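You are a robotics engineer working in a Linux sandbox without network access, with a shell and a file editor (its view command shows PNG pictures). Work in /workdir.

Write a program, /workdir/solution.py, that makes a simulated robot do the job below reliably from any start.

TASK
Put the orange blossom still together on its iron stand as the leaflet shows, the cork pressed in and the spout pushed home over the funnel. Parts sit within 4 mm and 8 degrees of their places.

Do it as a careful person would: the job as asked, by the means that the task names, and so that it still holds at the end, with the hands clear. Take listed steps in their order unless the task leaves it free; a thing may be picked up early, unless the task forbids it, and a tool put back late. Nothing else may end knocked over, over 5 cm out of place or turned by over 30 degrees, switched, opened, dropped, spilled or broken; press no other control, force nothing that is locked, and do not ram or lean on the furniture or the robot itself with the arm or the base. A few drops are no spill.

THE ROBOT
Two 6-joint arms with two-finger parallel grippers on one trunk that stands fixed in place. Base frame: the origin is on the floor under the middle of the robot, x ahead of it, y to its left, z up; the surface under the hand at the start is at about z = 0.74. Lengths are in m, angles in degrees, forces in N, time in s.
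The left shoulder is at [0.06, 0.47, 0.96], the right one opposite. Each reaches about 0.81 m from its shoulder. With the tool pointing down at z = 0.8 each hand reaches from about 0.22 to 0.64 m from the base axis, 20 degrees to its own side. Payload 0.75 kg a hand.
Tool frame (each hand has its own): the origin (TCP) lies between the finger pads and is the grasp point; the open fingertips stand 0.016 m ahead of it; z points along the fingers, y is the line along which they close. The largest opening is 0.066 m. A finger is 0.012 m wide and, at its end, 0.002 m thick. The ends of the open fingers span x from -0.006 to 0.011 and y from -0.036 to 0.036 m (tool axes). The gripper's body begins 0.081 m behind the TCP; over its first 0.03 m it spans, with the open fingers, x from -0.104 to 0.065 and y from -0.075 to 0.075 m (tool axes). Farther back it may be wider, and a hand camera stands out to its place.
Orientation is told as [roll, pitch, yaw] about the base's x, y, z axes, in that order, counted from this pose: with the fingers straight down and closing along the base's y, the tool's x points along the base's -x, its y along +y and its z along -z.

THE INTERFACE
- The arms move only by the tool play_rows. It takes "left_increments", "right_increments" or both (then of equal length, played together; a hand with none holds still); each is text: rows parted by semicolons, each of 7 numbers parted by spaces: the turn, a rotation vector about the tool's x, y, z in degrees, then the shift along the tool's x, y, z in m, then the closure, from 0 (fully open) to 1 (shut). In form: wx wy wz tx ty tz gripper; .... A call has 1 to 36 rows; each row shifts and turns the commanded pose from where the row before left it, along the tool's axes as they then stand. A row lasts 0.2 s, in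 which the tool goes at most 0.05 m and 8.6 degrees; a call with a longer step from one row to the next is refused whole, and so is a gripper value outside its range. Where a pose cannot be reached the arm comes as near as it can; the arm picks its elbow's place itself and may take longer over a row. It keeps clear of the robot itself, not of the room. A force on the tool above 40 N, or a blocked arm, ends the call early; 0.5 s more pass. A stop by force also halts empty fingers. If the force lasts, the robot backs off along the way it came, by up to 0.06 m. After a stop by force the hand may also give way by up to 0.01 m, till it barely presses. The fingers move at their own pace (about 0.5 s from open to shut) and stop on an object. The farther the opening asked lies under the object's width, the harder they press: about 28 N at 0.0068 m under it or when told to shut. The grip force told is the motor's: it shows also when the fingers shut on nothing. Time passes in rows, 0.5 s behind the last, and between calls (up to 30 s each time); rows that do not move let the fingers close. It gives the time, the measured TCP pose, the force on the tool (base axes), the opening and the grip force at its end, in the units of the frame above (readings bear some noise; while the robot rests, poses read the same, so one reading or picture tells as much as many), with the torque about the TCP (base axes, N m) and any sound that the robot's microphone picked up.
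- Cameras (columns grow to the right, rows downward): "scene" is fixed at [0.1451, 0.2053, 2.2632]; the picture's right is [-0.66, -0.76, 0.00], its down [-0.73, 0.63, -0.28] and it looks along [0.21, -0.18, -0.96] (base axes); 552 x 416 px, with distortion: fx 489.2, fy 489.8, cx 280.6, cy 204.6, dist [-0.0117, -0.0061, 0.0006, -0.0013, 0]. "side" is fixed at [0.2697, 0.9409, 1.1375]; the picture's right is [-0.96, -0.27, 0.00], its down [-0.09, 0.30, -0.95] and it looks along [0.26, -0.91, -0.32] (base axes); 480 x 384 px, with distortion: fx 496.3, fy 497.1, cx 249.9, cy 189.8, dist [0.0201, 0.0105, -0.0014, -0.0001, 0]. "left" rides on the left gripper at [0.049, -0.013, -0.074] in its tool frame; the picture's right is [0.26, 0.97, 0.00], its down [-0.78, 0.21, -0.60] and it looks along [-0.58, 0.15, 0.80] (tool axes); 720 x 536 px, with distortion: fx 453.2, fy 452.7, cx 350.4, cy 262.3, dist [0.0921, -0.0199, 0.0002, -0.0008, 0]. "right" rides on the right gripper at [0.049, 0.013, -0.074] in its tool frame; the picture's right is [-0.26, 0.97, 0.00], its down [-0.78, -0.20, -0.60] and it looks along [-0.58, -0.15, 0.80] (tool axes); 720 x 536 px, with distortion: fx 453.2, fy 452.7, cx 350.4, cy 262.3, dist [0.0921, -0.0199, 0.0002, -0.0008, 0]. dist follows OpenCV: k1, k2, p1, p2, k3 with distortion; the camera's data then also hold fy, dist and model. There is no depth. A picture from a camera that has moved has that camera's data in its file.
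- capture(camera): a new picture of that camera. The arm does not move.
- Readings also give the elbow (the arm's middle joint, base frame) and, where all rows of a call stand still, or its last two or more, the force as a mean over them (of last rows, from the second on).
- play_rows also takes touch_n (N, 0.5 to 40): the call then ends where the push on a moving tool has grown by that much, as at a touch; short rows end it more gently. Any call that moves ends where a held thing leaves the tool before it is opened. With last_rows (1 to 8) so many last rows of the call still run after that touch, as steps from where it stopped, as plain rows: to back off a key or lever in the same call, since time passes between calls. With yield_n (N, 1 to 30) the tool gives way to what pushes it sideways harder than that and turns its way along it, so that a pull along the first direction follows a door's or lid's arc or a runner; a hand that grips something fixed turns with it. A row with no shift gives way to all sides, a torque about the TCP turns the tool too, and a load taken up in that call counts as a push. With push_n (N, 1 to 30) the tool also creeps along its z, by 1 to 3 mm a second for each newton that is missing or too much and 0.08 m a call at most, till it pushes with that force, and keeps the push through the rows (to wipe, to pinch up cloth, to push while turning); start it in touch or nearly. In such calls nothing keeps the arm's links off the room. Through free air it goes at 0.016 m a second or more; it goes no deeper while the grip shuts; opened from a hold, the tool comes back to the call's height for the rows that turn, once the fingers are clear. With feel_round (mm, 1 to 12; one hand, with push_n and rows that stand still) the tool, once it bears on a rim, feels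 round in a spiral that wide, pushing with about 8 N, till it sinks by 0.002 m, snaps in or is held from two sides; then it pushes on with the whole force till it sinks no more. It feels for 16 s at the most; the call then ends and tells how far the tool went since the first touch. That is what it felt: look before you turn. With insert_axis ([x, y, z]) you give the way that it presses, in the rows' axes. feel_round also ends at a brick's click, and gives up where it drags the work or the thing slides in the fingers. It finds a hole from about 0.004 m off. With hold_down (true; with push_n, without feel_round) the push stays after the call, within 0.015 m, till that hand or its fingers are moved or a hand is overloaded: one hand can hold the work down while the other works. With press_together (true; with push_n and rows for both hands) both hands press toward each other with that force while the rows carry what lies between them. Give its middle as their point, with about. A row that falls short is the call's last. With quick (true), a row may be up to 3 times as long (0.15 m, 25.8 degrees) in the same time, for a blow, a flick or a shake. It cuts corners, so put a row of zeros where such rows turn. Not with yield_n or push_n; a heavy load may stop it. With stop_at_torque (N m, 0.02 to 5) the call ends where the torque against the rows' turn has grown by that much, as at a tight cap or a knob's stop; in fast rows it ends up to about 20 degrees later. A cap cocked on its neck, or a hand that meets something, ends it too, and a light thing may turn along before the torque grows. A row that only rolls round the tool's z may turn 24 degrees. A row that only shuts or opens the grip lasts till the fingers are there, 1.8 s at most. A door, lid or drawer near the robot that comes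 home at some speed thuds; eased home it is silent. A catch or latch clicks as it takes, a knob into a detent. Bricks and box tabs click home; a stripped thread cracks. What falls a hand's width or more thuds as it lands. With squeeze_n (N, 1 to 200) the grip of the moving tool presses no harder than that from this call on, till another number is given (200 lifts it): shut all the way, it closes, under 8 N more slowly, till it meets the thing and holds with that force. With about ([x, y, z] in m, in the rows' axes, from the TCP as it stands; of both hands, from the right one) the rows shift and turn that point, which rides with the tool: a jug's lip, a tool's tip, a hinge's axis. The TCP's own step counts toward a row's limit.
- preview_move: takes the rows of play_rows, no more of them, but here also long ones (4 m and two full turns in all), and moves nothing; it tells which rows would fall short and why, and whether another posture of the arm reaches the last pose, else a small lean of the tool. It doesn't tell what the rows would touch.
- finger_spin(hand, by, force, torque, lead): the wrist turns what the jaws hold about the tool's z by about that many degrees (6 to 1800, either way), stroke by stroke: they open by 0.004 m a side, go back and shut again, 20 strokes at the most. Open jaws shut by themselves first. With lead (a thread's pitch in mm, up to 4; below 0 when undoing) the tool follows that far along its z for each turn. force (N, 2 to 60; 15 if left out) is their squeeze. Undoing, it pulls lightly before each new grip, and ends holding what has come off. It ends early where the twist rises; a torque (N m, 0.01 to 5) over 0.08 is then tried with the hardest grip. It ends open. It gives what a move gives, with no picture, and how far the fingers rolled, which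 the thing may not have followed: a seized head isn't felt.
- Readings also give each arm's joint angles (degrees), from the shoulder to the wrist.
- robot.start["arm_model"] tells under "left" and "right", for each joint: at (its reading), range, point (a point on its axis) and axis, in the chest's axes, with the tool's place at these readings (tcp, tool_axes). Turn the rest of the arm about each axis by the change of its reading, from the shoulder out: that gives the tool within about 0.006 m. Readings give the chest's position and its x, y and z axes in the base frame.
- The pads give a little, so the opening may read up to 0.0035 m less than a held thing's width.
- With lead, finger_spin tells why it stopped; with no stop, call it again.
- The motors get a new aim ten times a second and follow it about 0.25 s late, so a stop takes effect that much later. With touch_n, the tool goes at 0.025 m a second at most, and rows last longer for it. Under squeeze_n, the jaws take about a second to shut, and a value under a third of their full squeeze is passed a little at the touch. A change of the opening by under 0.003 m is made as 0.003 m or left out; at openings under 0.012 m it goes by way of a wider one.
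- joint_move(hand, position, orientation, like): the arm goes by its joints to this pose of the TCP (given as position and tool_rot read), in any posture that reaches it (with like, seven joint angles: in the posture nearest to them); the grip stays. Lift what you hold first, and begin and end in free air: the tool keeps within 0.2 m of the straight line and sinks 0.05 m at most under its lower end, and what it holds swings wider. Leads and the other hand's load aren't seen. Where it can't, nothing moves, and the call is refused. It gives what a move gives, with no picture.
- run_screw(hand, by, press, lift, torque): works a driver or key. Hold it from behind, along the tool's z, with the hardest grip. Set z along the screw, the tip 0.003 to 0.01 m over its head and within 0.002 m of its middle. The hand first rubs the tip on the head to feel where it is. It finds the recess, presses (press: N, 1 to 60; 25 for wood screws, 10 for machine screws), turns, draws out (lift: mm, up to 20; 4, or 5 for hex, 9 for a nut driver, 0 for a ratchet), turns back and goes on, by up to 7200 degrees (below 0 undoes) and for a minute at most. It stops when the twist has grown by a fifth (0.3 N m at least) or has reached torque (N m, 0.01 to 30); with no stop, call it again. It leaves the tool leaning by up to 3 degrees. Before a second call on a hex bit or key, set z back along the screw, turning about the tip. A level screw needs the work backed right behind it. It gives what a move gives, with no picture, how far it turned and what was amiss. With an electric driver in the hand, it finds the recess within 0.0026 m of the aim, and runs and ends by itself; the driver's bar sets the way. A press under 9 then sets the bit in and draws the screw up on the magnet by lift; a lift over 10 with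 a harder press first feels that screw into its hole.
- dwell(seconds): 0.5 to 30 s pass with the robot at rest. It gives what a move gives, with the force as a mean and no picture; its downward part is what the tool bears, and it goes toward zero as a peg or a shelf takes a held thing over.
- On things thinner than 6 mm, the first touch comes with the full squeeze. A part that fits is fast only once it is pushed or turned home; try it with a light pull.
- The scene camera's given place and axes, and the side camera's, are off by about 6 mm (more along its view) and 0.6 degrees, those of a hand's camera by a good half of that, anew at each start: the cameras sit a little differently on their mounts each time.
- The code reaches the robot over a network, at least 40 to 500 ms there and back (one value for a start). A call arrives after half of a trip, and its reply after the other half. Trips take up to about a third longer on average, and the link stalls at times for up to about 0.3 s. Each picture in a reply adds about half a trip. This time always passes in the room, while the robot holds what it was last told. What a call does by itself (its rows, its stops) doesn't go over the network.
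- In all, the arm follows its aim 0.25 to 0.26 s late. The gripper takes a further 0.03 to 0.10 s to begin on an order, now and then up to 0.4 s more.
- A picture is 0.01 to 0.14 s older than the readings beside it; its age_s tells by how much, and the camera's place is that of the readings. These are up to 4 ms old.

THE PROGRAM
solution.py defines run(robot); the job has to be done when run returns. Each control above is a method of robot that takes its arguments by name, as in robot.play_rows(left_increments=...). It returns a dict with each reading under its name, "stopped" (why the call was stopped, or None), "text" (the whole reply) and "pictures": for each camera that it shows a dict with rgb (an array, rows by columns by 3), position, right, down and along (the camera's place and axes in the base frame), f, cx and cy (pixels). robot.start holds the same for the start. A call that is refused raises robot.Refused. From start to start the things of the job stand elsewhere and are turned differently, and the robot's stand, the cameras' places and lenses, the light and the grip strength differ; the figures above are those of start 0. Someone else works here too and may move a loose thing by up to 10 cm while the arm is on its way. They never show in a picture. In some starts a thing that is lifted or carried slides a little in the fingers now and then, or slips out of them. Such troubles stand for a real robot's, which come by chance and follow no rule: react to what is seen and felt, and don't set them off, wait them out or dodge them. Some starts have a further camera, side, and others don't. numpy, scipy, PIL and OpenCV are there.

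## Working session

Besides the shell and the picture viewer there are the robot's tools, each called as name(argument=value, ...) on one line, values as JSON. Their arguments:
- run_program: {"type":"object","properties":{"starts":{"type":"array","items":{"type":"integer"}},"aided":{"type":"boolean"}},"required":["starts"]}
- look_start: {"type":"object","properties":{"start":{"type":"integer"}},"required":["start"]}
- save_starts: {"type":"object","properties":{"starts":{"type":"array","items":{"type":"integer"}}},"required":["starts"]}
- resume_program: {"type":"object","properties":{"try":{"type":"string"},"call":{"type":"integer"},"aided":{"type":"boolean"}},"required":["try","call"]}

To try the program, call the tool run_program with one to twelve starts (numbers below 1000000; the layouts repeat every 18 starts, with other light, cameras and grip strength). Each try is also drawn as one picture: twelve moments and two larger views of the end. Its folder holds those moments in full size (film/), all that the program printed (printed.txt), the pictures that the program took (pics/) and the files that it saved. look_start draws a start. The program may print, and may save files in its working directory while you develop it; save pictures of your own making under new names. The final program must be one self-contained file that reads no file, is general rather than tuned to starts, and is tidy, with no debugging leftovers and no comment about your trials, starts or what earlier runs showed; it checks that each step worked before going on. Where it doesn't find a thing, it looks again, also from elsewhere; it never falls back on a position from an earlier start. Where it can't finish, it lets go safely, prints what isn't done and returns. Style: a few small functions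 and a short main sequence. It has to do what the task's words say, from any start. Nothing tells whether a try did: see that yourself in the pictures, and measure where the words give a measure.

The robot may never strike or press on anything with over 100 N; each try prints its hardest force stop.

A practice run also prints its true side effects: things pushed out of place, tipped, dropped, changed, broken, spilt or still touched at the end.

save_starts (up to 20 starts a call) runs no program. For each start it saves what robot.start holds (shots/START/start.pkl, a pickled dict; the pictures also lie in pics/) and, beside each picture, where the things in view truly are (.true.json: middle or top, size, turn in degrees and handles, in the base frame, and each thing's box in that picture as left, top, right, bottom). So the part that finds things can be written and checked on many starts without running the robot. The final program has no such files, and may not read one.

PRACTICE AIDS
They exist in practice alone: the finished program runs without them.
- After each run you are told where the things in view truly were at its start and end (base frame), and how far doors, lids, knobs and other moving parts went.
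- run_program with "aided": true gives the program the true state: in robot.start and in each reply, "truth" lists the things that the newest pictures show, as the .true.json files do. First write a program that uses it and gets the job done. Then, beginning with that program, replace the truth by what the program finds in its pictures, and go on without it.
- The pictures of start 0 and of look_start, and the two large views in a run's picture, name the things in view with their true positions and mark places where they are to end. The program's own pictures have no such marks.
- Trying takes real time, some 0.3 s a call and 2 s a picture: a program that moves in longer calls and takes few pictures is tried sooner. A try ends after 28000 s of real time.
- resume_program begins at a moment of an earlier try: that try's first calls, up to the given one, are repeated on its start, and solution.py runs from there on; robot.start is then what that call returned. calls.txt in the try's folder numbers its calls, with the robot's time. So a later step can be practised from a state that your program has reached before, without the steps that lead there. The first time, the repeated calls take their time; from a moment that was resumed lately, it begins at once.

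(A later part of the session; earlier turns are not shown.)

```bash
cd /workdir; cat src/g_bench.py src/h_find.py
```

```text
# ---------------------------------------------------------------- the robot at its table

FAIR = 0.4                                          # the least agreement of edges that counts as a sighting
FAR = 0.70                                          # the leaflet and the wall stand beyond this x
LEVERS = np.radians([0.6, 0.6, 0.45, 0.3, 0.3, 0.3])   # about how far a degree of each joint carries the hand


class Room:
    """What an arm has to keep clear of: the table, the parts on it and perhaps the other arm."""

    def __init__(self, bench, skip=(), arm=None):
        skins = [part.skin() for part in bench.parts.values() if part not in skip]
        self.tree = cKDTree(np.vstack(skins))
        self.floor = TABLE + (0 if bench.surveyed else 0.12)
        self.arm = np.c_[*arm.balls(arm.joints.angles, arm.gap)[:2]][np.r_[:FINGER_BALLS:4, FINGER_BALLS:FINGER_BALLS + 19]] if arm else None

    def around(self, places, radii):
        """The free distance round each ball."""
        free = np.minimum(self.tree.query(places, distance_upper_bound=0.1)[0], places[..., 2] - self.floor)
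        if self.arm is not None:
            gaps = cdist(places.reshape(-1, 3), self.arm[:, :3]) - self.arm[:, 3]
            free = np.minimum(free, gaps.min(1).reshape(free.shape))
        return free - radii


class Bench:
    """The robot, and all that it knows of its arms and the things before it."""

    def __init__(self, robot):
        self.robot, self.doubt, self.surveyed, self.top, self.snapped = robot, Doubt(), False, None, False
        self.arms = [Arm(self.doubt, name, side, robot.start) for name, side in (("left", 1), ("right", -1))]
        self.parts = {name: Part(self.doubt, name) for name in KINDS}

    def other(self, arm):
        return self.arms[arm is self.arms[0]]

    def play(self, paths, **options):
        """Runs the arms along paths of joint angles, one row for each."""
        commands = in_short_steps([arm.aim for arm in paths], [arm.commands(path) for arm, path in paths.items()])
        for first in range(0, len(commands[0]), 36):
            rows = {arm.name + "_increments": "; ".join(arm.rows(c[first:first + 36])) for arm, c in zip(paths, commands)}
            reply = self.robot.play_rows(**rows, **options)
            self.snapped |= "snap" in str(reply.get("heard"))
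            for arm in self.arms:
                arm.read(reply)
            cut_short = reply["stopped"] or next((key for key in reply if "out of reach" in key), None)
            if cut_short:
                for arm in paths:
                    arm.aim = read_pose(reply, arm.name)
                raise Trouble(f"the arm stopped ({cut_short})")

    def follow(self, paths):
        """Runs the arms along paths and learns how far their joints sag under what they bear."""
        before = {arm: arm.joints.read for arm in paths}
        self.play(paths)
        for arm in paths:
            arm.learn(arm.joints.read - before[arm])

    def move(self, tools, pace=0.004, within=0.001, tries=1):
        """Takes arms straight to their poses, by pace metres a row; further tries make up for what is missing."""
        for _ in range(tries):
            count = int(max(arm.distance(tool) for arm, tool in tools.items()) / pace) + 1
            self.follow({arm: arm.line(tool, count) for arm, tool in tools.items()})
            if all(arm.distance(tool) < within for arm, tool in tools.items()):
                return

    def relax(self, *arms):
        """Stops the arms from pressing on anything."""
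        for arm in arms:
            arm.sag = arm.bare_sag
        self.play({arm: [arm.joints.angles] * 3 for arm in arms})

    def grip(self, arm, opening, **options):
        arm.opening = min(opening, WIDEST)
        self.play({arm: [arm.joints.angles] * 4}, **options)

    def travel(self, arm, tool):
        """Goes to a pose by the shortest way that keeps well clear of everything."""
        start, end = arm.joints.angles, arm.solve(tool)
        room = Room(self, [arm.held], self.other(arm))
        load = None if arm.held is None else apply(inv(arm.grip), thinned(arm.held.shape.skin, 0.02))
        gap = max(arm.gap, arm.opening)
        places, radii, _ = arm.balls(np.array([start, end]), gap, load)
        least, far = min(0.012, room.around(places, radii).min() - 0.003), max(FAR, (places[..., 0] + radii).max())
        best = (np.inf, None)
        for corners in sorted(detours(arm, start, end), key=length):
            if length(corners) >= best[0]:
                break
            places = arm.balls(strung(corners, 0.015), gap, load)[0]
            free = room.around(places, radii).min(1)
            beyond = np.maximum((places[..., 0] + radii).max(1) - far, 0)
            cost = length(corners) + 4 * np.maximum(0.04 - free, 0).sum() + 4 * beyond.sum()
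            if free.min() > least and cost < best[0]:
                best = (cost, corners)
        if best[1] is None:
            raise Trouble(f"the {arm.name} arm has no free way")
        self.follow({arm: strung(best[1], 0.035 if arm.held is None else 0.025, pause=2)})

    def park(self, arm):
        home = pose((0.32, 0.47 * arm.side, 1.1)) @ pointing(0, 10)
        if norm(change(arm.tool.at, home)[:3]) > 0.04:
            self.travel(arm, home)

    def viewpoint(self, arm, point, reach, steepness, shun=()):
        """A tool pose from which the camera sees a point from about that far and steeply, and not from shunned bearings."""
        bearing, slope, far, spin = grid(range(-135, 136, 15), range(10, 81, 10), reach * np.array([.8, 1, 1.25, 1.6, 2]), range(-90, 91, 30))
        sight = arm.lens.local @ frame((0, -0.2, 1))
        sight = frame(sight[:3, 2], p=sight[:3, 3])
        eyes = pose(point) @ pointing(bearing, 90 - slope, spin) @ mm(0, 0, -1000 * far)
        angles = arm.solve(eyes @ inv(sight))
        cost = abs(slope - steepness) / 25 + 2.5 * abs(np.log(far / reach)) + abs(spin) / 120
        cost += abs((angles - arm.joints.angles) * LEVERS).max(1) / 2 + np.maximum(15 - arm.leeway(angles), 0) / 15
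        cost += sum(np.maximum(60 - abs(wrap(bearing - b)), 0) / 25 for b in shun)
        chosen = [i for i in np.argsort(cost) if arm.leeway(angles[i]) > 2][:400]
        room = Room(self, [], self.other(arm))
        places, radii, _ = arm.balls(angles[chosen], WIDEST)
        free = (room.around(places, radii).min(1) > 0.035) & ((places[..., 0] + radii).max(1) < FAR)
        lines = point + unit(eyes[chosen, :3, 3] - point)[:, None] * np.linspace(0.11, 0.8 * reach, 8)[:, None]
        cost = cost[chosen] + np.maximum(0.04 - room.around(lines, 0).min(1), 0) / 0.015
        if not free.any():
            raise Trouble(f"the {arm.name} camera has no free view")
        best = np.array(chosen)[free][cost[free].argmin()]
        return eyes[best] @ inv(sight), bearing[best]

    def watch(self, arm, point, reach=0.24, steepness=30, shun=()):
        """Takes the camera to look at a point; gives the bearing along which it looks."""
        tool, bearing = self.viewpoint(arm, point, reach, steepness, shun)
        arm.opening = WIDEST
        self.travel(arm, tool)
        return bearing

    def scenery(self, arm):
        """All that may show in the arm's camera."""
        parts = [part for part in self.parts.values() if not part.lost]
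        return [*parts, *self.arms[0].fingers, *self.arms[1].fingers, Balls(np.vstack([self.other(arm).bulk(), arm.knuckles()]))]

    def look(self, arm):
        """Takes a picture, fits the known things in it, the plainest first, and looks for lost ones; gives those that it saw."""
        view = View(self.robot.capture(camera=arm.name)["pictures"][arm.name], arm.lens)
        scenery = self.scenery(arm)
        for thing in (*self.parts.values(), self.arms[0].pad, self.arms[1].pad):
            thing.loosen(spread(0.1, (0.05, 0.05, 0)))
        shown = {thing: Edges(view, thing, scenery, 7) for thing in scenery[:-1] if thing not in arm.fingers}
        scores = {thing: track(view, thing, scenery) for thing in sorted(shown, key=lambda t: -shown[t].weights.sum())
                  if shown[thing].length > (70 if shown[thing].share > 0.12 else 250)}
        for thing, score in scores.items():
            if thing.parent is None and score < FAIR and shown[thing].share > 0.5:
                thing.lost = True
        lost = [part for part in self.parts.values() if part.lost]
        if lost:
            Search(view, self.scenery(arm)).find(lost)
        self.hook(arm, view, scores, shown, lost)
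        return [part for part in self.parts.values() if not part.lost and (part in lost or scores.get(part, 0) > FAIR)]

    def hook(self, *a): pass

    def calibrate(self, arm):
        """Finds how the camera sits on the hand, from the open fingers in its picture."""
        view = View(self.robot.capture(camera=arm.name)["pictures"][arm.name], arm.lens)
        jaws = Thing(self.doubt, arm.tool, shape=Shape(*(Prism(*(apply(jaw.local, end) for end in jaw.shape.prisms[0][:2]), HAND)
                                                         for jaw in arm.fingers)))
        return track(view, jaws, [])


def detours(arm, start, end):
    """Ways between two postures, as lists of corners: straight, or raised and drawn in on the way."""
    tools = links(arm.side, np.array([start, end]))[:, 6]
    inward = unit((shoulder(arm.side) - tools[:, :3, 3]) * (1, 1, 0))
    yield [start, end]
    for lift, pull in zip(*grid((0.04, 0.08, 0.13, 0.19, 0.26), (0, 0.07, 0.15))):
        first, second = np.clip(joints_for(arm.side, shifted(tools, lift * UP + pull * inward)), LOWEST, HIGHEST)
        yield from ([start, first, end], [start, second, end], [start, first, second, end])


def length(corners):
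    return abs(np.diff(corners, axis=0) * LEVERS).max(1).sum()


def strung(corners, pace, pause=0):
    """Postures along the corners, pace metres apart, pausing at each."""
    legs = [np.linspace(a, b, 2 + int(length([a, b]) / pace))[1:] for a, b in zip(corners, corners[1:])]
    return np.vstack([np.vstack([leg, *[leg[-1]] * pause]) for leg in legs])


# ---------------------------------------------------------------- finding things on the table

CELL = 0.004
CELLS = np.stack(np.meshgrid(np.arange(0.2, 0.9, CELL), np.arange(-0.76, 0.76, CELL), TABLE, indexing="ij"), -1)[:, :, 0]
SURE = 0.58   # the least agreement of edges on which a thing counts as found


class Search:
    """Looks in one view for parts whose place isn't known: first by their colour, then by their edges."""

    def __init__(self, view, scenery):
        self.view, self.scenery = view, scenery
        width, height = np.array(view.size) // 4
        rows, columns = grid(range(height), range(width))
        hidden = np.isfinite(view.cast(scenery, 4.0 * np.c_[columns, rows] + 1.5)[0]).reshape(height, width)
        self.bare = 1 - cv2.resize(cv2.dilate(np.float32(hidden), None), view.size)
        tone, bare = self.from_above(0)
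        bluish = tone[(bare > 0.5) & (tone[..., 0] < 0) & (tone[..., 1] < -0.01)]
        self.table = np.median(bluish, 0) if len(bluish) else np.zeros(3)

    def from_above(self, height):
        """The tones on a level plane, and where it shows."""
        pixels = self.view.project(CELLS + height * UP)
        return sample(self.view.tones(1), pixels), sample(self.bare, pixels) * self.view.inside(pixels, 0)

    def likeness(self, tone, stuff):
        weights = np.array([1.3, 1, 0.4])
        off = np.linalg.norm((tone - self.table - FILLS[stuff]) * weights, axis=-1)
        width = 0.3 * np.linalg.norm(FILLS[stuff] * weights, axis=-1) + 0.04 + 0.04 * (stuff == BACKGROUND)
        return np.exp(-0.5 * (off / width) ** 2)

    def clues(self, shape, rest):
        """Where a patch of the shape's colour and size lies on the table: the best few places for its middle."""
        middle = apply(rest, shape.middle)
        radii = np.linalg.norm((apply(rest, shape.skin) - middle)[:, :2], axis=1) / CELL
        outer = np.percentile(radii, 90)
        line = np.arange(-int(1.2 * outer + 5), int(1.2 * outer + 5) + 1)
        r = np.hypot(*np.meshgrid(line, line))
        inside, border = (r > radii.min() - 0.5) & (r < outer), (r > 1.2 * outer + 1) & (r < line[-1])
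        tone, bare = self.from_above(middle[2])
        stuff = (shape.prisms or shape.lathes)[0].stuff
        filled = cv2.filter2D(self.likeness(tone, stuff) * bare, -1, inside / inside.sum())
        clear = cv2.filter2D(self.likeness(tone, BACKGROUND) * bare + 0.6 * (1 - bare), -1, border / border.sum())
        score = np.float32(filled * clear)
        peaks = np.flatnonzero((score > 0.08) & (score >= cv2.dilate(score, np.ones((len(line) // 2,) * 2, np.uint8))))
        return CELLS.reshape(-1, 3)[peaks[np.argsort(-score.ravel()[peaks])[:3]]] + middle[2] * UP

    def lay(self, part, lying, pixel):
        """Puts the part on the table, lying so, with its middle at that pixel."""
        middle, eye, ray = apply(lying, part.shape.middle), self.view.eye, self.view.rays(pixel[None])[0]
        unsure = spread((30, 30, 0.3), (0.2, 0.2, 20)) if part.shape.radius > 0.058 else spread((30, 30, 1.5), (2, 2, 20))
        part.put(None, shifted(lying, eye + ray * (TABLE + middle[2] - eye[2]) / ray[2] - middle), unsure)

    def guesses(self, part, rest, place):
        """The best few ways to lay the part near a place: (score, lying, pixel)."""
        steps = 1 if part.name not in OBLONG and abs(rest[2, 2]) > 0.99 else 24
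        pixel, found = self.view.project(place), []
        reach = (0.3 * part.shape.radius + 0.006) * self.view.K[0, 0] / norm(place - self.view.eye)
        for lying in turn(2, np.arange(steps) * 360 / steps) @ rest:
            self.lay(part, lying, pixel)
            edges = Edges(self.view, part, self.scenery, 4 + 60 * part.shape.radius)
            if edges.share > 0.25:
                found += [(score, lying, pixel + shift) for score, shift in edges.shifts(reach, 1 if steps > 1 else 2)]
        return sorted((guess for guess in found if guess[0] > 0.3), key=lambda guess: -guess[0])[:3]

    def swivel(self, part):
        """Turns a round part about its axis to where its fittings show."""
        def support(local):
            part.local = local
            edges = Edges(self.view, part, self.scenery, 3)
            return edges.weights @ (edges.pulls(*edges.search(4), 1.8)[1] - 0.5)
        part.local = max(part.local @ turn(2, np.arange(0, 360, 5)), key=support)
        part.loosen(spread(0, (0, 0, 5)))
        return refine(self.view, part, self.scenery, 4.5)

    def covering(self, part):
        """How much of the part shows, how well that has its colour, and how well its surroundings have the table's."""
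        corners = self.view.project(part.skin())
        low, high = corners.min(0), corners.max(0)
        step = max((high - low).max() / 40, 1)
        pixels = np.stack(np.meshgrid(*(np.arange(a - 6 * step, b + 6 * step, step) for a, b in zip(low, high))), -1)
        far, stuff = (x.reshape(pixels.shape[:2]) for x in self.view.cast([part], pixels.reshape(-1, 2)))
        hidden = self.view.cast(self.scenery, pixels.reshape(-1, 2))[0].reshape(far.shape)
        shown = self.view.inside(pixels) & (np.isinf(hidden) | (far < hidden))
        within = np.isfinite(far)
        around = cv2.dilate(np.uint8(within), None, iterations=5) > cv2.dilate(np.uint8(within), None)
        alike = self.likeness(sample(self.view.tones(1), pixels), stuff)
        return (shown[within].mean(), *((alike * (zone & shown)).sum() / ((zone & shown).sum() + 1) for zone in (within, around)))

    def fit(self, part, lying, pixel):
        """Fits the part from this start; gives how sure it is that the part lies there."""
        self.lay(part, lying, pixel)
        score = refine(self.view, part, self.scenery, 7)
        if score < FAIR:
            return 0
        shown, coloured, bare = self.covering(part)
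        enough = 0.55 if part.shape.radius > 0.058 else 0.85
        return score * min(1, shown / enough) ** 2 * min(1, coloured / 0.45) * min(1, bare / 0.6)

    def find(self, parts):
        """Places those of the parts that show, the surest and largest first."""
        doubt, tried = self.view.lens.doubt, []
        before = doubt.save()
        for part in parts:
            for rare, rest in enumerate(part.kind.rests):
                for _, lying, pixel in (guess for place in self.clues(part.shape, rest) for guess in self.guesses(part, rest, place)):
                    score = self.fit(part, lying, pixel) - 0.08 * rare
                    lying = turn(2, np.degrees(change(lying, part.at)[5])) @ lying
                    tried.append((score, part, lying, self.view.project(part.middle())))
                    doubt.restore(before)
        for score, part, lying, pixel in sorted(tried, key=lambda trial: -trial[0] - trial[1].shape.radius):
            if part.lost and score > SURE:
                before = doubt.save()
                part.lost = self.fit(part, lying, pixel) < SURE or any(overlap(part, other) for other in self.scenery)
                if part.lost:
                    doubt.restore(before)
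                    continue
                if part.name == "cooler":
                    self.swivel(part)
                self.scenery.append(part)


def free_top(picture, covered):
    """The least and greatest x and y of the table top before the leaflet, on which the covered points lie."""
    view = View(picture, Thing(Doubt(), local=pose(picture["position"], np.c_[picture["right"], picture["down"], picture["along"]])))
    tone, low, high = sample(view.tones(1), view.project(CELLS)), covered.min(0), covered.max(0)
    amid = ((CELLS > low) & (CELLS < high))[..., :2].all(-1)
    table = np.median(tone[amid & (tone[..., 1] < np.median(tone[amid][:, 1]))], 0)
    bare = np.linalg.norm((tone - table) * (1, 1, 0.1), axis=-1) < 0.05
    paper = np.uint8(~bare & (tone[..., 2] < table[2] + 0.03) & (CELLS[..., 0] > 0.6) & (abs(CELLS[..., 1]) < 0.4))
    _, labels, stats, _ = cv2.connectedComponentsWithStats(cv2.morphologyEx(paper, cv2.MORPH_CLOSE, np.ones((3, 3))))
    far = CELLS[labels == 1 + stats[1:, 4].argmax()][:, 0].min() if stats[1:, 4].max(initial=0) > 300 else 0.68
    x, y = CELLS[:, 0, 0][bare.mean(1) > 0.25], CELLS[0, :, 1][bare.mean(0) > 0.25]
    edges = np.clip([(x.min() + 0.025, y.min() + 0.025), (far, y.max() - 0.025)], low[:2] - 0.15, high[:2] + 0.15)
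    return np.minimum(edges[0], low[:2]), np.array([far - 0.02, max(edges[1, 1], high[1])])


def overlap(part, other):
    """Whether two parts take up much the same room."""
    if not isinstance(other, Part) or norm(part.middle() - other.middle()) > part.shape.radius + other.shape.radius:
        return False
    small, large = sorted((part, other), key=lambda p: p.shape.radius)
    sides = ConvexHull(large.skin()).equations
    return ((small.skin() @ sides[:, :3].T + sides[:, 3]).max(1) < 0.002).mean() > 0.45
```

```bash
cd /workdir; cat src/i_plan.py src/j_hands.py src/k0_press.py
```

```text
# ---------------------------------------------------------------- choosing grips

# One carry of a part: with which arm and grip, and to which pose on which support (None for the table).
Leg = namedtuple("Leg", "ease arm grip support local")
STANDOFF = mm(0, 0, -50)
TAKING, LEAVING = 0.028, 0.011   # how much wider than a part the fingers come and go
EASY, DOABLE = 0.75, 0.2


def ease_of(arm, tools, gap, room):
    """How comfortably the arm holds each of the poses: 1 with all room it wants, 0 or less if it can't."""
    angles = arm.solve(tools)
    ease = np.minimum(arm.leeway(angles) / 16 + 0.15, 1)
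    able = ease > 0.1
    if able.any():
        places, radii, wanted = arm.balls(angles[able], gap)
        ease[able] = np.minimum(ease[able], (room.around(places, radii) / wanted).min(1))
    return ease


def hand_room(arm, part, gap, floor=0):
    """For each grip, the share of the room wanted that the hand has from the part itself and from a floor."""
    balls = hand_balls(arm.side, gap)
    places = apply(part.at @ part.kind.grips, balls[:, :3])
    free = np.minimum(cKDTree(part.skin()).query(places, distance_upper_bound=0.1)[0], places[..., 2] - floor)
    return ((free - balls[:, 3]) / balls[:, 4]).min(1)


def under(places, radii):
    """Points on the outlines of balls as seen from above, at the height of their lowest point."""
    return (places[..., None, :] + radii[:, None, None] * (turn(2, np.arange(0, 360, 15))[:, :3, 0] - UP)).reshape(-1, 3)


class Planner:
    """Finds how a part gets to its seat: in one carry, or by way of a place on the table."""

    def __init__(self, bench, part):
        self.bench, self.part, self.grips = bench, part, part.kind.grips
        self.room, self.seat = Room(bench, [part]), bench.parts[part.kind.support].at @ part.kind.seat
        self.turns = 36 if part.round else 1
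        self.gaps = [min(part.kind.width / 1000 + more, WIDEST) for more in (TAKING, LEAVING)]
        self.clear = {arm: hand_room(arm, part, self.gaps[1]) for arm in bench.arms}
        self.taking = {arm: self.ease(arm, part.at, self.gaps[0], self.clear[arm] > DOABLE) for arm in bench.arms}

    def ease(self, arm, at, gap, usable, entry=mm(0, 0, 20)):
        """For each usable grip, the ease of coming to the part at this pose and of bringing it from its entry."""
        ease = np.where(usable, np.minimum(self.clear[arm], 1), -1.0)
        way = unit(entry[:3, 3]) * (norm(entry[:3, 3]) + 0.02)
        for tools in (shifted(at, 0.0015 * UP) @ self.grips, at @ self.grips @ STANDOFF, shifted(at, way) @ self.grips):
            left = ease > 0.1
            ease[left] = np.minimum(ease[left], ease_of(arm, tools[left], gap, self.room))
        return ease

    def any_turn(self, ease):
        """Grips that differ only by a turn of a round part are as good as the best of them."""
        return np.tile(ease.reshape(self.turns, -1).max(0), self.turns)

    def leg(self, arm, taking, leaving, support, local):
        """The best carry by one arm, from the ease of each grip at both ends."""
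        start = self.any_turn(taking)
        lean = 1 + ((support.at if support else UPRIGHT) @ local @ self.grips)[:, 2, 2]
        last = np.argmax(np.minimum(start, leaving) + 0.1 * (start + leaving) - 0.25 * lean)
        styles = len(taking) // self.turns
        first = last % styles + styles * np.argmax(taking[last % styles::styles])
        return Leg(min(start[last], leaving[last]), arm, self.grips[first], support, local @ self.grips[last] @ inv(self.grips[first]))

    def to_table(self, at):
        legs = [self.leg(arm, taking, self.ease(arm, at, self.gaps[1], self.any_turn(taking) > DOABLE), None, at)
                for arm, taking in self.taking.items()]
        return max(legs, key=lambda leg: leg.ease)

    def places(self, keep_off=()):
        """Poses on free spots of the table: near, roomy ones on the side of the part's seat first."""
        part, (low, high) = self.part, self.bench.top
        rest = part.kind.rests[int(part.name == "spout" and part.at[2, 1] < 0)]
        outline = apply(rest, part.shape.skin) * (1, 1, 0)
        outline = outline[ConvexHull(outline[:, :2]).vertices]
        footprint = thinned(np.vstack([outline * share for share in (1, 0.7, 0.35)]), 0.012)
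        x, y, yaw = grid(np.arange(low[0], high[0], 0.015), np.arange(low[1], high[1], 0.015), [0] if part.round else range(0, 360, 30))
        turned = pose(np.c_[x, y, 0 * x + TABLE]) @ turn(2, yaw)
        points = apply(turned, footprint)[..., :2]
        top = TABLE + apply(rest, part.shape.skin)[:, 2].max()
        taken = cKDTree(thinned(np.vstack([self.room.tree.data, *(off[off[:, 2] < top] for off in keep_off)])[:, :2], 0.004))
        free = taken.query(points, distance_upper_bound=0.05)[0].min(1)
        usable = np.flatnonzero((free > 0.012) & ((points > low - 0.01) & (points < high)).all((1, 2)))
        away = np.linalg.norm(turned[:, :2, 3] - shoulder(-1 if part.name in ("cooler", "cork", "lid") else 1)[:2], axis=1)
        cost = np.hypot(x - part.at[0, 3], y - part.at[1, 3]) - 4 * np.minimum(free, 0.05) + 3 * np.maximum(away - 0.58, 0)
        usable = usable[np.argsort(cost[usable])]
        return turned[usable[distinct(x[usable] // 0.04, y[usable] // 0.04, yaw[usable])]] @ rest

    def aside(self, keep_off):
        """The carry to a free spot of the table."""
        best = Leg(-1, *[None] * 4)
        for at in self.places(keep_off)[:500]:
            best = max(best, self.to_table(at), key=lambda leg: leg.ease)
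            if best.ease >= min(EASY, 0.9 * max(ease.max() for ease in self.taking.values())):
                break
        return best

    def resting(self, arm):
        """Where the arm can put down the part that it holds."""
        def ease(at):
            return ease_of(arm, at @ np.array([arm.grip, arm.grip @ STANDOFF]), self.gaps[1], self.room).min()
        places = (at @ turn(2, yaw) for at in self.places() for yaw in range(0, 360, 30 if self.part.round else 360))
        best = (-np.inf, None)
        for at in itertools.islice(places, 1500):
            best = max(best, (ease(at), at), key=lambda place: place[0])
            if best[0] > EASY:
                break
        return best[1]

    def seating(self):
        """For each arm, the ease of each grip at the part's seat."""
        entry = pose(self.seat[:3, :3] @ self.part.kind.entry[:3, 3])
        return {arm: self.ease(arm, self.seat, self.gaps[1], self.clear[arm] > DOABLE, entry) for arm in self.bench.arms}

    def hindrances(self):
        """The loose parts that leave the hand too little room at the seat, and the points that it needs."""
        def easiest():
            eases = {arm: np.minimum(ease, self.any_turn(hand_room(arm, self.part, self.gaps[1], TABLE))) for arm, ease in self.seating().items()}
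            return max(eases.items(), key=lambda item: item[1].max())
        bench, now = self.bench, easiest()[1].max()
        loose = [bench.parts[name] for name in ORDER if bench.parts[name].parent is None and name != self.part.name]
        self.room = Room(bench, [self.part, *loose])
        arm, ease = easiest()
        places, radii, wanted = arm.balls(arm.solve(self.seat @ self.grips[ease.argmax()] @ np.array([UPRIGHT, STANDOFF])), self.gaps[1])
        near = [part for part in loose if ((cKDTree(part.skin()).query(places)[0] - radii) / wanted).min() < 0.7]
        return near if now < 0.6 * ease.max() else [], [under(places, radii + wanted)]

    def plan(self):
        """The first carry of the easiest way to the seat."""
        support, seat, seating = self.bench.parts[self.part.kind.support], self.part.kind.seat, self.seating()
        best = max((self.leg(arm, self.taking[arm], seating[arm], support, seat) for arm in seating), key=lambda leg: leg.ease)
        limit = min(EASY, *(max(e.max() for e in ends.values()) for ends in (self.taking, seating))) - 0.3
        for at in self.places()[:1500 // (6 if self.part.round else 1)]:
            if best.ease >= np.clip(limit, DOABLE, 0.35):
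                break
            first = self.to_table(at)
            if first.ease - 0.3 > best.ease:
                second = max(self.leg(arm, self.ease(arm, at, self.gaps[0], self.any_turn(ease) > DOABLE), ease, support, seat).ease
                             for arm, ease in seating.items())
                if min(first.ease, second) - 0.3 > best.ease and min(first.ease, second) > DOABLE:
                    best = first._replace(ease=min(first.ease, second) - 0.3)
        return best


# ---------------------------------------------------------------- finding, taking and leaving parts

def survey(bench):
    """Looks for the parts that are lost: first where they were, then all over the table."""
    wanted = [bench.parts[name] for name in ("stand", *ORDER)]
    spots = [(*part.middle()[:2], 0.38) for part in wanted if part.lost and part.middle()[2] > 0]
    spots += [(x, y * side, reach) for x, reach in ((0.4, 0.45), (0.6, 0.45), (0.5, 0.33)) for side in (1, -1) for y in (0.5, 0.25, 0.02)]
    bench.surveyed = False
    for x, y, reach in spots:
        if any(part.lost for part in wanted) or bench.top is None and x < 0.5:
            arm = bench.arms[int(y < 0)]
            bench.park(bench.other(arm))
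            bench.watch(arm, np.array([x, y, TABLE]), reach, 70)
            bench.look(arm)
    bench.surveyed = True


def misfit(part, at):
    """How far a part is off a pose: its middle across and along the vertical, and its turn where that shows."""
    off = part.middle() - apply(at, part.shape.middle)
    return norm(off[:2]), off[2], max(angle(part.at[:3, i], at[:3, i]) for i in ((2,) if part.round else (0, 2)))


def inspect(bench, part):
    """Finds a part on the table afresh and from close by, till two findings agree."""
    for _ in range(4):
        if part.lost:
            survey(bench)
        if not part.lost:
            before, arm = part.at, bench.arms[int(part.middle()[1] < 0)]
            along = [heading(way * before[:3, 0]) for way in (1, -1) if part.name == "cooler"]
            bench.park(bench.other(arm))
            bench.watch(arm, part.middle(), 0.2 + 1.3 * part.shape.radius, 55, along)
            part.lost = True
            bench.look(arm)
            across, _, turned = misfit(part, before)
            if not part.lost and across < 0.012 and turned < 12:
                return
    raise Trouble(f"the {part.name} can't be found")


def sight(bench, arm, part):
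    """Makes sure that a part is still where it was, and finds its place more exactly."""
    before = part.at
    if part not in bench.look(arm) or misfit(part, before)[0] > 0.02:
        raise Trouble(f"the {part.name} isn't where it was")


def take(bench, arm, part, grip):
    """Closes the hand on a part."""
    bench.park(bench.other(arm))
    arm.opening = min(part.kind.width / 1000 + TAKING, WIDEST)
    bench.travel(arm, part.at @ grip @ STANDOFF)
    sight(bench, arm, part)
    bench.move({arm: part.at @ grip @ mm(0, 0, -22)}, 0.01, 0.003, tries=2)
    sight(bench, arm, part)
    bench.move({arm: part.at @ grip @ mm(0, 0, -8)}, 0.006)
    bench.move({arm: part.at @ grip}, within=0.002, tries=3)
    bench.grip(arm, 0)
    arm.hold(part, grip)
    if not arm.holds():
        raise Trouble(f"the fingers missed the {part.name}")


def lift(bench, arm, way=0.03 * UP):
    """Lifts the part just taken, and sees how it hangs in the fingers."""
    bench.move({arm: shifted(arm.tool.at, way)}, 0.006, 0.008, tries=3)
    arm.tool.loosen(WOBBLE)
    if not arm.holds():
        raise Trouble(f"the {arm.held.name} didn't come along")
    bench.look(arm)


def let_go(bench, arm, support):
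    """Gives the part's weight to its support, opens the fingers and draws back."""
    part = arm.held
    bench.relax(arm)
    part.put(support, inv(support.at) @ part.at if support else part.at, spread(2, (1.5, 1.5, 0 if part.round else 2)))
    arm.held = None
    arm.tool.loosen(WOBBLE)
    bench.grip(arm, min(part.kind.width / 1000, arm.gap + 0.002) + LEAVING)
    back_off(bench, arm)


def back_off(bench, arm):
    """Draws the fingers back from what lies between them."""
    tool = arm.tool.at
    rise = 0.012 * (UP - tool[2, 1] * tool[:3, 1])
    bench.follow({arm: strung(arm.solve(np.array([tool, shifted(tool @ mm(0, 0, -6), rise), shifted(tool @ STANDOFF, rise)])), 0.008)})


def set_down(bench, arm, at):
    """Puts the held part down on the table."""
    bench.travel(arm, shifted(at, 0.035 * UP) @ arm.grip)
    arm.pad.loosen(SLIP / 2)
    bench.look(arm)
    bench.move({arm: shifted(at, 0.01 * UP) @ arm.grip}, 0.008, 0.003, tries=2)
    for height in (0.003, -0.003, -0.003):
        bench.move({arm: shifted(at, height * UP) @ arm.grip}, 0.003)
    let_go(bench, arm, None)
    bench.look(arm)


# ---------------------------------------------------------------- pushing parts home

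HARDEST = 36   # N, as the motors tell it
TIP = mm(4, 0, 16)


def press(bench, way, pusher, prop=None):
    """Pushes harder and harder till something snaps home. A second arm may push back, so that the work keeps its place."""
    starts = {arm: arm.tool.at for arm in (pusher, prop) if arm}
    bench.snapped = False
    for _ in range(45):
        gone = {arm: (arm.tool.at - start)[:3, 3] @ way for arm, start in starts.items()}
        if bench.snapped or gone[pusher] > 0.012 or max(abs(arm.force @ way) for arm in starts) > HARDEST:
            break
        drift = np.mean(list(gone.values())) if prop else 0
        bench.move({arm: shifted(start, way * (gone[arm] - drift + (0.003 if arm is pusher else -0.003)))
                    for arm, start in starts.items()}, 0.002)
    bench.relax(*starts)
    return bench.snapped


def press_cork(bench, cork):
    """Presses the cork home from above, with the fingertips; tells whether it snapped in."""
    if not sits(bench, cork):
        persist(bench, cork, fit)
    tools = mm(0, 0, 27) @ pointing(*grid(range(0, 360, 15), (0, 10, 20, 30), (0, 180))) @ inv(TIP)
    room = Room(bench, [cork])
    eases = {arm: np.minimum(*(ease_of(arm, cork.at @ mm(0, 0, z) @ tools, 0.03, room) for z in (0, 40))) - 0.5 * tools[:, 2, 2]
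             for arm in bench.arms}
    arm = max(eases, key=lambda arm: eases[arm].max())
    tool = tools[eases[arm].argmax()]
    bench.park(bench.other(arm))
    arm.opening = 0.03
    bench.travel(arm, cork.at @ mm(0, 0, 40) @ tool)
    sight(bench, arm, cork)
    bench.move({arm: cork.at @ mm(0, 0, 14) @ tool}, 0.008, 0.003, tries=2)
    sight(bench, arm, cork)
    bench.grip(arm, 0.004)
    bench.move({arm: cork.at @ mm(0, 0, 5) @ tool}, within=0.002, tries=3)
    arm.bare_sag = arm.sag
    snapped = press(bench, -UP, arm)
    bench.move({arm: shifted(arm.tool.at, 0.04 * UP)}, 0.008)
    settle(cork)
    return snapped


def brace(bench, arm, cooler):
    """Sets the open fingers against the cooler's wall, opposite the stub."""
    tilt, spin = grid(range(45, 91, 5), (0, 180))
    props = mm(-57, 0, 34) @ pointing(0, tilt, spin) @ mm(0, 0, -16)
    room = Room(bench, [cooler, bench.parts["cork"]], bench.other(arm))
    ease = np.minimum(*(ease_of(arm, cooler.at @ mm(back, 0, 0) @ props, WIDEST, room) for back in (0, -55)))
    prop = props[np.argmax(ease + tilt / 300)]
    arm.opening = WIDEST
    bench.travel(arm, cooler.at @ mm(-55, 0, 0) @ prop)
    for back in (-25, -8):
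        bench.look(arm)
        bench.move({arm: cooler.at @ mm(back, 0, 0) @ prop}, 0.008, 0.003, tries=2)
    bench.look(arm)
    bench.move({arm: cooler.at @ mm(-3, 0, 0) @ prop}, 0.002, tries=2)
    arm.bare_sag = arm.sag
    bench.move({arm: cooler.at @ prop}, 0.002)


def push_spout(bench, arm):
    """Pushes the held spout home against the other hand; tells whether it snapped on."""
    cooler, helper = bench.parts["cooler"], bench.other(arm)
    brace(bench, helper, cooler)
    way = -cooler.at[:3, 0]
    snapped = press(bench, way, arm, helper)
    bench.move({helper: shifted(helper.tool.at, 0.055 * way)}, 0.008)
    return snapped
```

```bash
cd /workdir; cat src/k_seat.py src/l_stand.py src/m_main.py
```

```text
# ---------------------------------------------------------------- seating parts


class Seating:
    """Brings a held part into its seat, under the other hand's camera."""

    def __init__(self, bench, leg):
        self.bench, self.leg, self.arm, self.helper, self.part = bench, leg, leg.arm, bench.other(leg.arm), leg.arm.held
        entry = self.part.kind.seat[:3, :3] @ self.part.kind.entry[:3, 3]
        self.way, self.depth, self.bearings = unit(entry), norm(entry), []

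    def target(self, off):
        """The part's pose that far short of its seat."""
        return self.leg.support.at @ pose(off * self.way) @ self.leg.local

    def offset(self):
        """How far the part's foot is short of its seat, and how far beside the way to it."""
        off = apply(inv(self.leg.support.at), self.part.at[:3, 3]) - self.leg.local[:3, 3]
        return off @ self.way, norm(np.cross(off, self.way))

    def advance(self, off, pace=0.003):
        self.bench.move({self.arm: self.target(off) @ self.arm.grip}, pace)

    def watch(self, off):
        """Takes the other hand's camera to a new view of the part's foot."""
        reach = 0.15 + 1.3 * self.part.shape.radius
        self.bearings.append(self.bench.watch(self.helper, self.target(off)[:3, 3], reach, 25, self.bearings[-2:]))

    def look(self, slip=SLIP / 4):
        """Finds the part and its support with both hands' cameras, allowing for a slide in the fingers."""
        for more in (1, 4, 10):
            self.arm.pad.loosen(slip * more)
            seen = self.bench.look(self.helper) + self.bench.look(self.arm)
            if not self.arm.holds():
                break
            if self.part in seen:
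                return
        raise Trouble(f"the {self.part.name} doesn't show in the hand")

    def line_up(self):
        """Holds the part just off its entry, as seen from two sides."""
        for off, slip in ((0.016, SLIP / 2), (0.007, SLIP / 4)):
            self.watch(self.depth + off)
            self.look(slip)
            self.advance(self.depth + off, 0.006)
        for _ in range(5):
            self.look()
            along, across = self.offset()
            if across < 0.0014 and along < self.depth + 0.009:
                return
            self.advance(self.depth + 0.005)

    def lower(self, till=-0.002):
        """Moves the part in by short steps, till it goes no farther."""
        stuck = 0
        for _ in range(30):
            before = self.offset()[0]
            self.advance(max(before - (0.006 if before > self.depth - 0.008 else 0.01), till))
            stuck = stuck + 1 if before - self.offset()[0] < 0.0015 else 0
            if stuck == 2 or self.offset()[0] < till + 0.0007:
                break
        self.arm.tool.loosen(WOBBLE / 2)

    def rise(self, off):
        self.bench.relax(self.arm)
        self.bench.move({self.arm: shifted(self.arm.tool.at, self.leg.support.at[:3, :3] @ self.way * (off - self.offset()[0]))})

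    def run(self):
        """Seats the part and lets it go once it is seen to sit."""
        self.bench.travel(self.arm, self.target(self.depth + 0.03) @ self.arm.grip)
        along = np.inf
        for attempt in range(5):
            if along > self.depth - 0.004:
                self.line_up()
            self.lower()
            self.look(SLIP / 2)
            if self.part.name in PRESSED and self.offset()[0] < self.depth - 0.002:
                self.push_home()
                self.look(SLIP / 2)
            along, across = self.offset()
            if along < 0.0025 and across < 0.002 + 0.0005 * attempt and misfit(self.part, self.target(0))[2] < 5:
                return self.leave()
            if self.part.name not in PRESSED or along > self.depth - 0.004:
                self.rise(0.005 if along < 0.0025 else self.depth + 0.016)
                along = self.offset()[0]
        raise Trouble(f"the {self.part.name} doesn't go into its seat")

    def leave(self):
        part = self.part
        let_go(self.bench, self.arm, self.leg.support)
        seen = self.bench.look(self.helper) + self.bench.look(self.arm)
        if part not in seen:
            raise Trouble(f"the {part.name} doesn't show in its seat")


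def sits(bench, part):
    """Whether a part is in its seat. If so, it is from now on taken to stand square there."""
    support, seat = bench.parts[part.kind.support], part.kind.seat
    across, height, turned = misfit(part, support.at @ seat)
    if part.parent is not support or across > 0.0035 or not -0.005 < height < 0.003 or turned > 6:
        return False
    settle(part)
    return True


def settle(part):
    """Takes a part in its seat and those under it to stand square, but perhaps nudged a little."""
    if part.parent:
        settle(part.parent)
        seat = part.kind.seat
        shift = np.clip(apply(part.local, part.shape.middle) - apply(seat, part.shape.middle), -0.0025, 0.0025) * (1, 1, 0)
        yaw = 0 if part.round else heading(part.local[:3, 0])
        part.put(part.parent, shifted(seat @ turn(2, yaw), shift), spread((1.2, 1.2, 0.3), (0.15, 0.15, 0 if part.round else 1.5)))


def carry(bench, part, leg):
    if leg.ease < 0.1:
        raise Trouble(f"no hand can carry the {part.name}")
    take(bench, leg.arm, part, leg.grip)
    lift(bench, leg.arm)
    if leg.support:
        Seating(bench, leg).run()
    else:
        set_down(bench, leg.arm, leg.local)


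def put_aside(bench, part, keep_off):
    inspect(bench, part)
    carry(bench, part, Planner(bench, part).aside(keep_off))
    return True


def fit(bench, part):
    """Carries a part to its seat, or a stage nearer; tells whether it sits."""
    if sits(bench, part):
        return True
    hindering, keep_off = Planner(bench, part).hindrances()
    for other in hindering:
        persist(bench, other, put_aside, keep_off)
    if part.parent is None:
        inspect(bench, part)
    carry(bench, part, Planner(bench, part).plan())
    return sits(bench, part)


# ---------------------------------------------------------------- sliding the stand to where both arms reach it

BOILER_AT, STAND_HEADING = 0.49 + 0.005j, np.radians(85)   # places on the table are complex numbers here
GYRATION = 0.075                                           # of the stand's friction on the table
# Ways of shifting the stand, as arrays over many of them: its place and heading so far, the cost, which
# parts it sweeps, and for each pull the arm, the grip, and the places and headings along it.
Ways = namedtuple("Ways", "place yaw cost swept arms grips places yaws")


def some(ways, which):
    return Ways(*(values[which] for values in ways))


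def stand_poses(place, yaw):
    return pose(np.stack([place.real, place.imag, np.full(place.shape, TABLE)], -1)) @ turn(2, np.degrees(yaw))


def pulled(place, yaw, pin, stroke, steps=10):
    """The places and headings of the stand while a pin on it is pulled straight."""
    track = [(place, yaw)]
    for _ in range(steps):
        lever = pin * np.exp(1j * yaw)
        yaw = yaw + (lever.conj() * stroke / steps).imag / (GYRATION ** 2 + abs(lever) ** 2)
        place = place + lever + stroke / steps - pin * np.exp(1j * yaw)
        track.append((place, yaw))
    return (np.stack(values, -1) for values in zip(*track))


class Shifting:
    """Searches for the fewest pulls that bring the stand into place, with the fewest parts to put aside."""

    def __init__(self, bench, fixed):
        self.bench, self.stand, self.rng = bench, bench.parts["stand"], np.random.default_rng(0)
        self.others = [part for part in bench.parts.values() if part is not self.stand and not part.lost]
        self.spots = np.array([complex(*part.middle()[:2]) for part in self.others])
        self.radii = np.array([np.percentile(np.linalg.norm((part.skin() - part.middle())[:, :2], axis=1), 98) for part in self.others])
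        self.tops = np.array([part.skin()[:, 2].max() for part in self.others])
        self.late = np.array([part.name in ORDER[-3:] for part in self.others])
        self.fixed = np.array([part.name in fixed for part in self.others])
        self.bother = 0.7 + 1.5 * ((self.tops > TABLE + 0.06) & ~self.late)
        x = self.stand.skin()[:, 0]
        self.limits = min(bench.top[0][0], x.min() - 0.005), max(bench.top[1][0], x.max() + 0.005)
        self.grips = self.stand.kind.grips
        self.usable = [np.flatnonzero(hand_room(arm, self.stand, 0.025, TABLE) > 0.4) for arm in bench.arms]

    def gaps(self, place, yaw):
        """The room between the stand and each of the other things."""
        q = (self.spots - place[..., None]) * np.exp(-1j * yaw[..., None])
        x = np.clip(q.real, -0.1, 0.1)
        return np.hypot(q.real - x, np.maximum(abs(q.imag) - 0.0257 + 0.0816 * x, 0)) - 0.0295 - self.radii

    def misplacement(self, ways):
        off = ways.place + SEATS[0] / 1000 * np.exp(1j * ways.yaw) - BOILER_AT
        return (off.real / 0.025) ** 2 + (off.imag / 0.035) ** 2 + (wrap(np.degrees(ways.yaw - STAND_HEADING)) / 20) ** 2

    def in_the_way(self, ways):
        """The parts that are swept, or would be left too near a seat."""
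        big, small = (ways.place + x / 1000 * np.exp(1j * ways.yaw) for x in SEATS)
        crowding = (abs(self.spots - big[..., None]) < 0.15) | (abs(self.spots - small[..., None]) < self.radii + 0.06) & self.late
        return (ways.swept | crowding) & ~self.fixed

    def reaches(self, arms, tools):
        return np.where(arms, *(arm.leeway(arm.solve(tools)) for arm in self.bench.arms[::-1])) > 6

    def within_limits(self, places, yaws):
        corners = np.array([-0.1 - 0.034j, -0.1 + 0.034j, 0.1 - 0.018j, 0.1 + 0.018j])
        x = (places[..., None] + np.exp(1j * yaws)[..., None] * corners).real
        return (x.min((1, 2)) - 0.03 > self.limits[0]) & (x.max((1, 2)) + 0.03 < self.limits[1])

    @staticmethod
    def hands(tools):
        """Balls that hold the hand, with room to spare, as it comes, pulls and leaves: their places and radii."""
        hand = hand_balls(0, 0.03)[np.r_[1:FINGER_BALLS:3, FINGER_BALLS:FINGER_BALLS + 11]]
        return apply(np.concatenate([tools, tools[:, [0, -1]] @ STANDOFF], 1), hand[:, :3]), hand[:, 3] + 0.7 * hand[:, 4] + 0.004

    def sweeps(self, places, yaws, tools):
        """Which of the other things the stand or the hand would come too near in each pull."""
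        gaps, margin = self.gaps(places, yaws), 0.008 + 0.08 * abs(places - places[:, :1])[..., None]
        swept = (gaps < np.minimum(gaps[:, :1] - 0.002, margin)).any(1)
        balls, room = self.hands(tools)
        flat = balls[..., :2] @ (1, 1j)
        for k, (spot, radius, top) in enumerate(zip(self.spots, self.radii, self.tops)):
            swept[:, k] |= ((abs(flat - spot) < radius + room) & (balls[..., 2] < top + room)).any((1, 2))
        return swept

    def random_pulls(self, ways, count):
        """Pulls that start from the ways and head more or less for the goal: which way, arm, grip, pin and stroke."""
        rng, i, arms = self.rng, self.rng.integers(len(ways.cost), size=2 * count), np.repeat((0, 1), count)
        grips = np.concatenate([rng.choice(usable, count) for usable in self.usable])
        able = self.reaches(arms, stand_poses(ways.place[i], ways.yaw[i]) @ self.grips[grips])
        i, arms, grips = (np.repeat(values[able], 3) for values in (i, arms, grips))
        pins = (self.grips @ PAD)[grips, :2, 3] @ (1, 1j)
        direct = BOILER_AT + (pins - SEATS[0] / 1000) * np.exp(1j * STAND_HEADING) - ways.place[i] - pins * np.exp(1j * ways.yaw[i])
        stray = rng.choice((0.012, 0.03, 0.1), len(i))
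        return i, arms, grips, pins, direct * (1 - 8 * stray * rng.random(len(i))) + stray * (rng.normal(size=(len(i), 2)) @ (1, 1j))

    def extend(self, ways):
        """Many ways that are one pull longer."""
        i, arms, grips, pins, strokes = self.random_pulls(ways, 20000)
        places, yaws = pulled(ways.place[i], ways.yaw[i], pins, strokes)
        tools = stand_poses(places[:, ::5], yaws[:, ::5]) @ self.grips[grips, None]
        able = self.reaches(arms[:, None], tools).all(1) & self.within_limits(places, yaws)
        i, arms, grips, strokes, places, yaws, tools = (values[able] for values in (i, arms, grips, strokes, places, yaws, tools))
        swept = ways.swept[i] | self.sweeps(places, yaws, tools)
        history = (np.concatenate([old[i], new[:, None]], 1) for old, new in zip(ways[4:], (arms, grips, places, yaws)))
        longer = Ways(places[:, -1], yaws[:, -1], ways.cost[i] + 1 + 2 * abs(strokes), swept, *history)
        return some(longer, ~(swept & self.fixed).any(1))

    def plan(self):
        """The best way found, as a single one of Ways."""
        at, none = self.stand.at, np.zeros((1, 0), int)
        ways = Ways(np.array([complex(*at[:2, 3])]), np.radians([heading(at[:3, 0])]), np.zeros(1),
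                    np.zeros((1, len(self.others)), bool), none, none, np.zeros((1, 0, 11)), np.zeros((1, 0, 11)))
        found = []
        for pulls in range(6):
            total = ways.cost + self.misplacement(ways) + self.in_the_way(ways) @ self.bother
            found += [(total[i], some(ways, i)) for i in np.argsort(total)[:1]]
            if not len(total) or pulls == 5 or min(cost for cost, _ in found) < pulls + 1.2:
                return min(found, key=lambda way: way[0])[1]
            ways = some(ways, np.argsort(ways.cost + 0.6 * np.sqrt(self.misplacement(ways)) + 0.7 * ways.swept @ self.bother))
            ways = self.extend(some(ways, distinct(ways.place.real // 0.015, ways.place.imag // 0.015, ways.yaw // 0.15)[:300]))

    def keep_off(self, way):
        """Points where no part should be put."""
        outline = thinned(self.stand.shape.skin, 0.015) * 1.1
        tracks = stand_poses(np.append(way.places, way.place), np.append(way.yaws, way.yaw))
        hands = self.hands(stand_poses(way.places, way.yaws) @ self.grips[way.grips, None])
        seats = apply(tracks[-1], [(x / 1000, 0, 0) for x in SEATS])
        return [apply(tracks, outline * (1, 1, 0)).reshape(-1, 3), under(*hands), under(seats, np.array([0.13, 0.055]))]

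    def blocking(self, way):
        """The parts to put aside, the tallest first."""
        return sorted(itertools.compress(self.others, self.in_the_way(way)), key=lambda part: -part.skin()[:, 2].max())

    def stuck(self, way):
        """The names of those among them for which there is no room."""
        before, names = self.bench.doubt.save(), []
        for part in self.blocking(way):
            leg = Planner(self.bench, part).aside(self.keep_off(way))
            if leg.ease < DOABLE:
                names.append(part.name)
            else:
                part.local = leg.local
        self.bench.doubt.restore(before)
        return names


def plan_shift(bench):
    """The way of the stand, the parts to put aside first, and where they must not go."""
    fixed = [*BLOCKS]
    while True:
        shifting = Shifting(bench, fixed)
        way = shifting.plan()
        stuck = shifting.stuck(way)
        if not stuck:
            return way, shifting.blocking(way), shifting.keep_off(way)
        fixed += stuck


def pull(bench, arm, grip, track):
    """Slides the stand along a track, held by the rim of a seat."""
    take(bench, arm, bench.parts["stand"], grip)
    for at in (*track[1:], track[-1]):
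        bench.move({arm: at @ grip}, 0.006)
    let_go(bench, arm, None)


def shift_stand(bench, stand):
    """Clears the stand's way and gives it one pull; tells whether it is in place."""
    inspect(bench, stand)
    way, blocking, keep_off = plan_shift(bench)
    for part in blocking:
        persist(bench, part, put_aside, keep_off)
    if len(way.arms):
        pull(bench, bench.arms[way.arms[0]], stand.kind.grips[way.grips[0]], stand_poses(way.places[0], way.yaws[0]))
    return not len(way.arms)


# ---------------------------------------------------------------- the job

def recover(bench, part):
    """Gets the hands free and clear after a step went wrong, and finds out where the part is."""
    for arm in bench.arms:
        if arm.holds() and part.name != "stand":
            bench.relax(arm)
            lift(bench, arm)
            planner = Planner(bench, part)
            set_down(bench, arm, planner.resting(arm))
        elif arm.held or arm.opening < WIDEST:
            if arm.held:
                part.put(None, part.at, 0)
                part.lost, arm.held = True, None
            bench.relax(arm)
            bench.grip(arm, max(arm.opening, arm.gap + LEAVING))
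            back_off(bench, arm)


def persist(bench, part, step, *details):
    """Repeats a step with a part till it tells that it is done, and sorts out what goes wrong meanwhile."""
    for _ in range(10):
        try:
            if step(bench, part, *details):
                return
        except Trouble as why:
            log(f"Trying again: {why}.")
            recover(bench, part)
    raise Trouble(f"the {part.name} could not be placed")


def get_ready(bench):
    for arm in bench.arms:
        bench.calibrate(arm)
    survey(bench)
    covered = np.vstack([part.skin() for part in bench.parts.values() if not part.lost])
    bench.top = free_top(bench.robot.start["pictures"]["scene"], covered)
```

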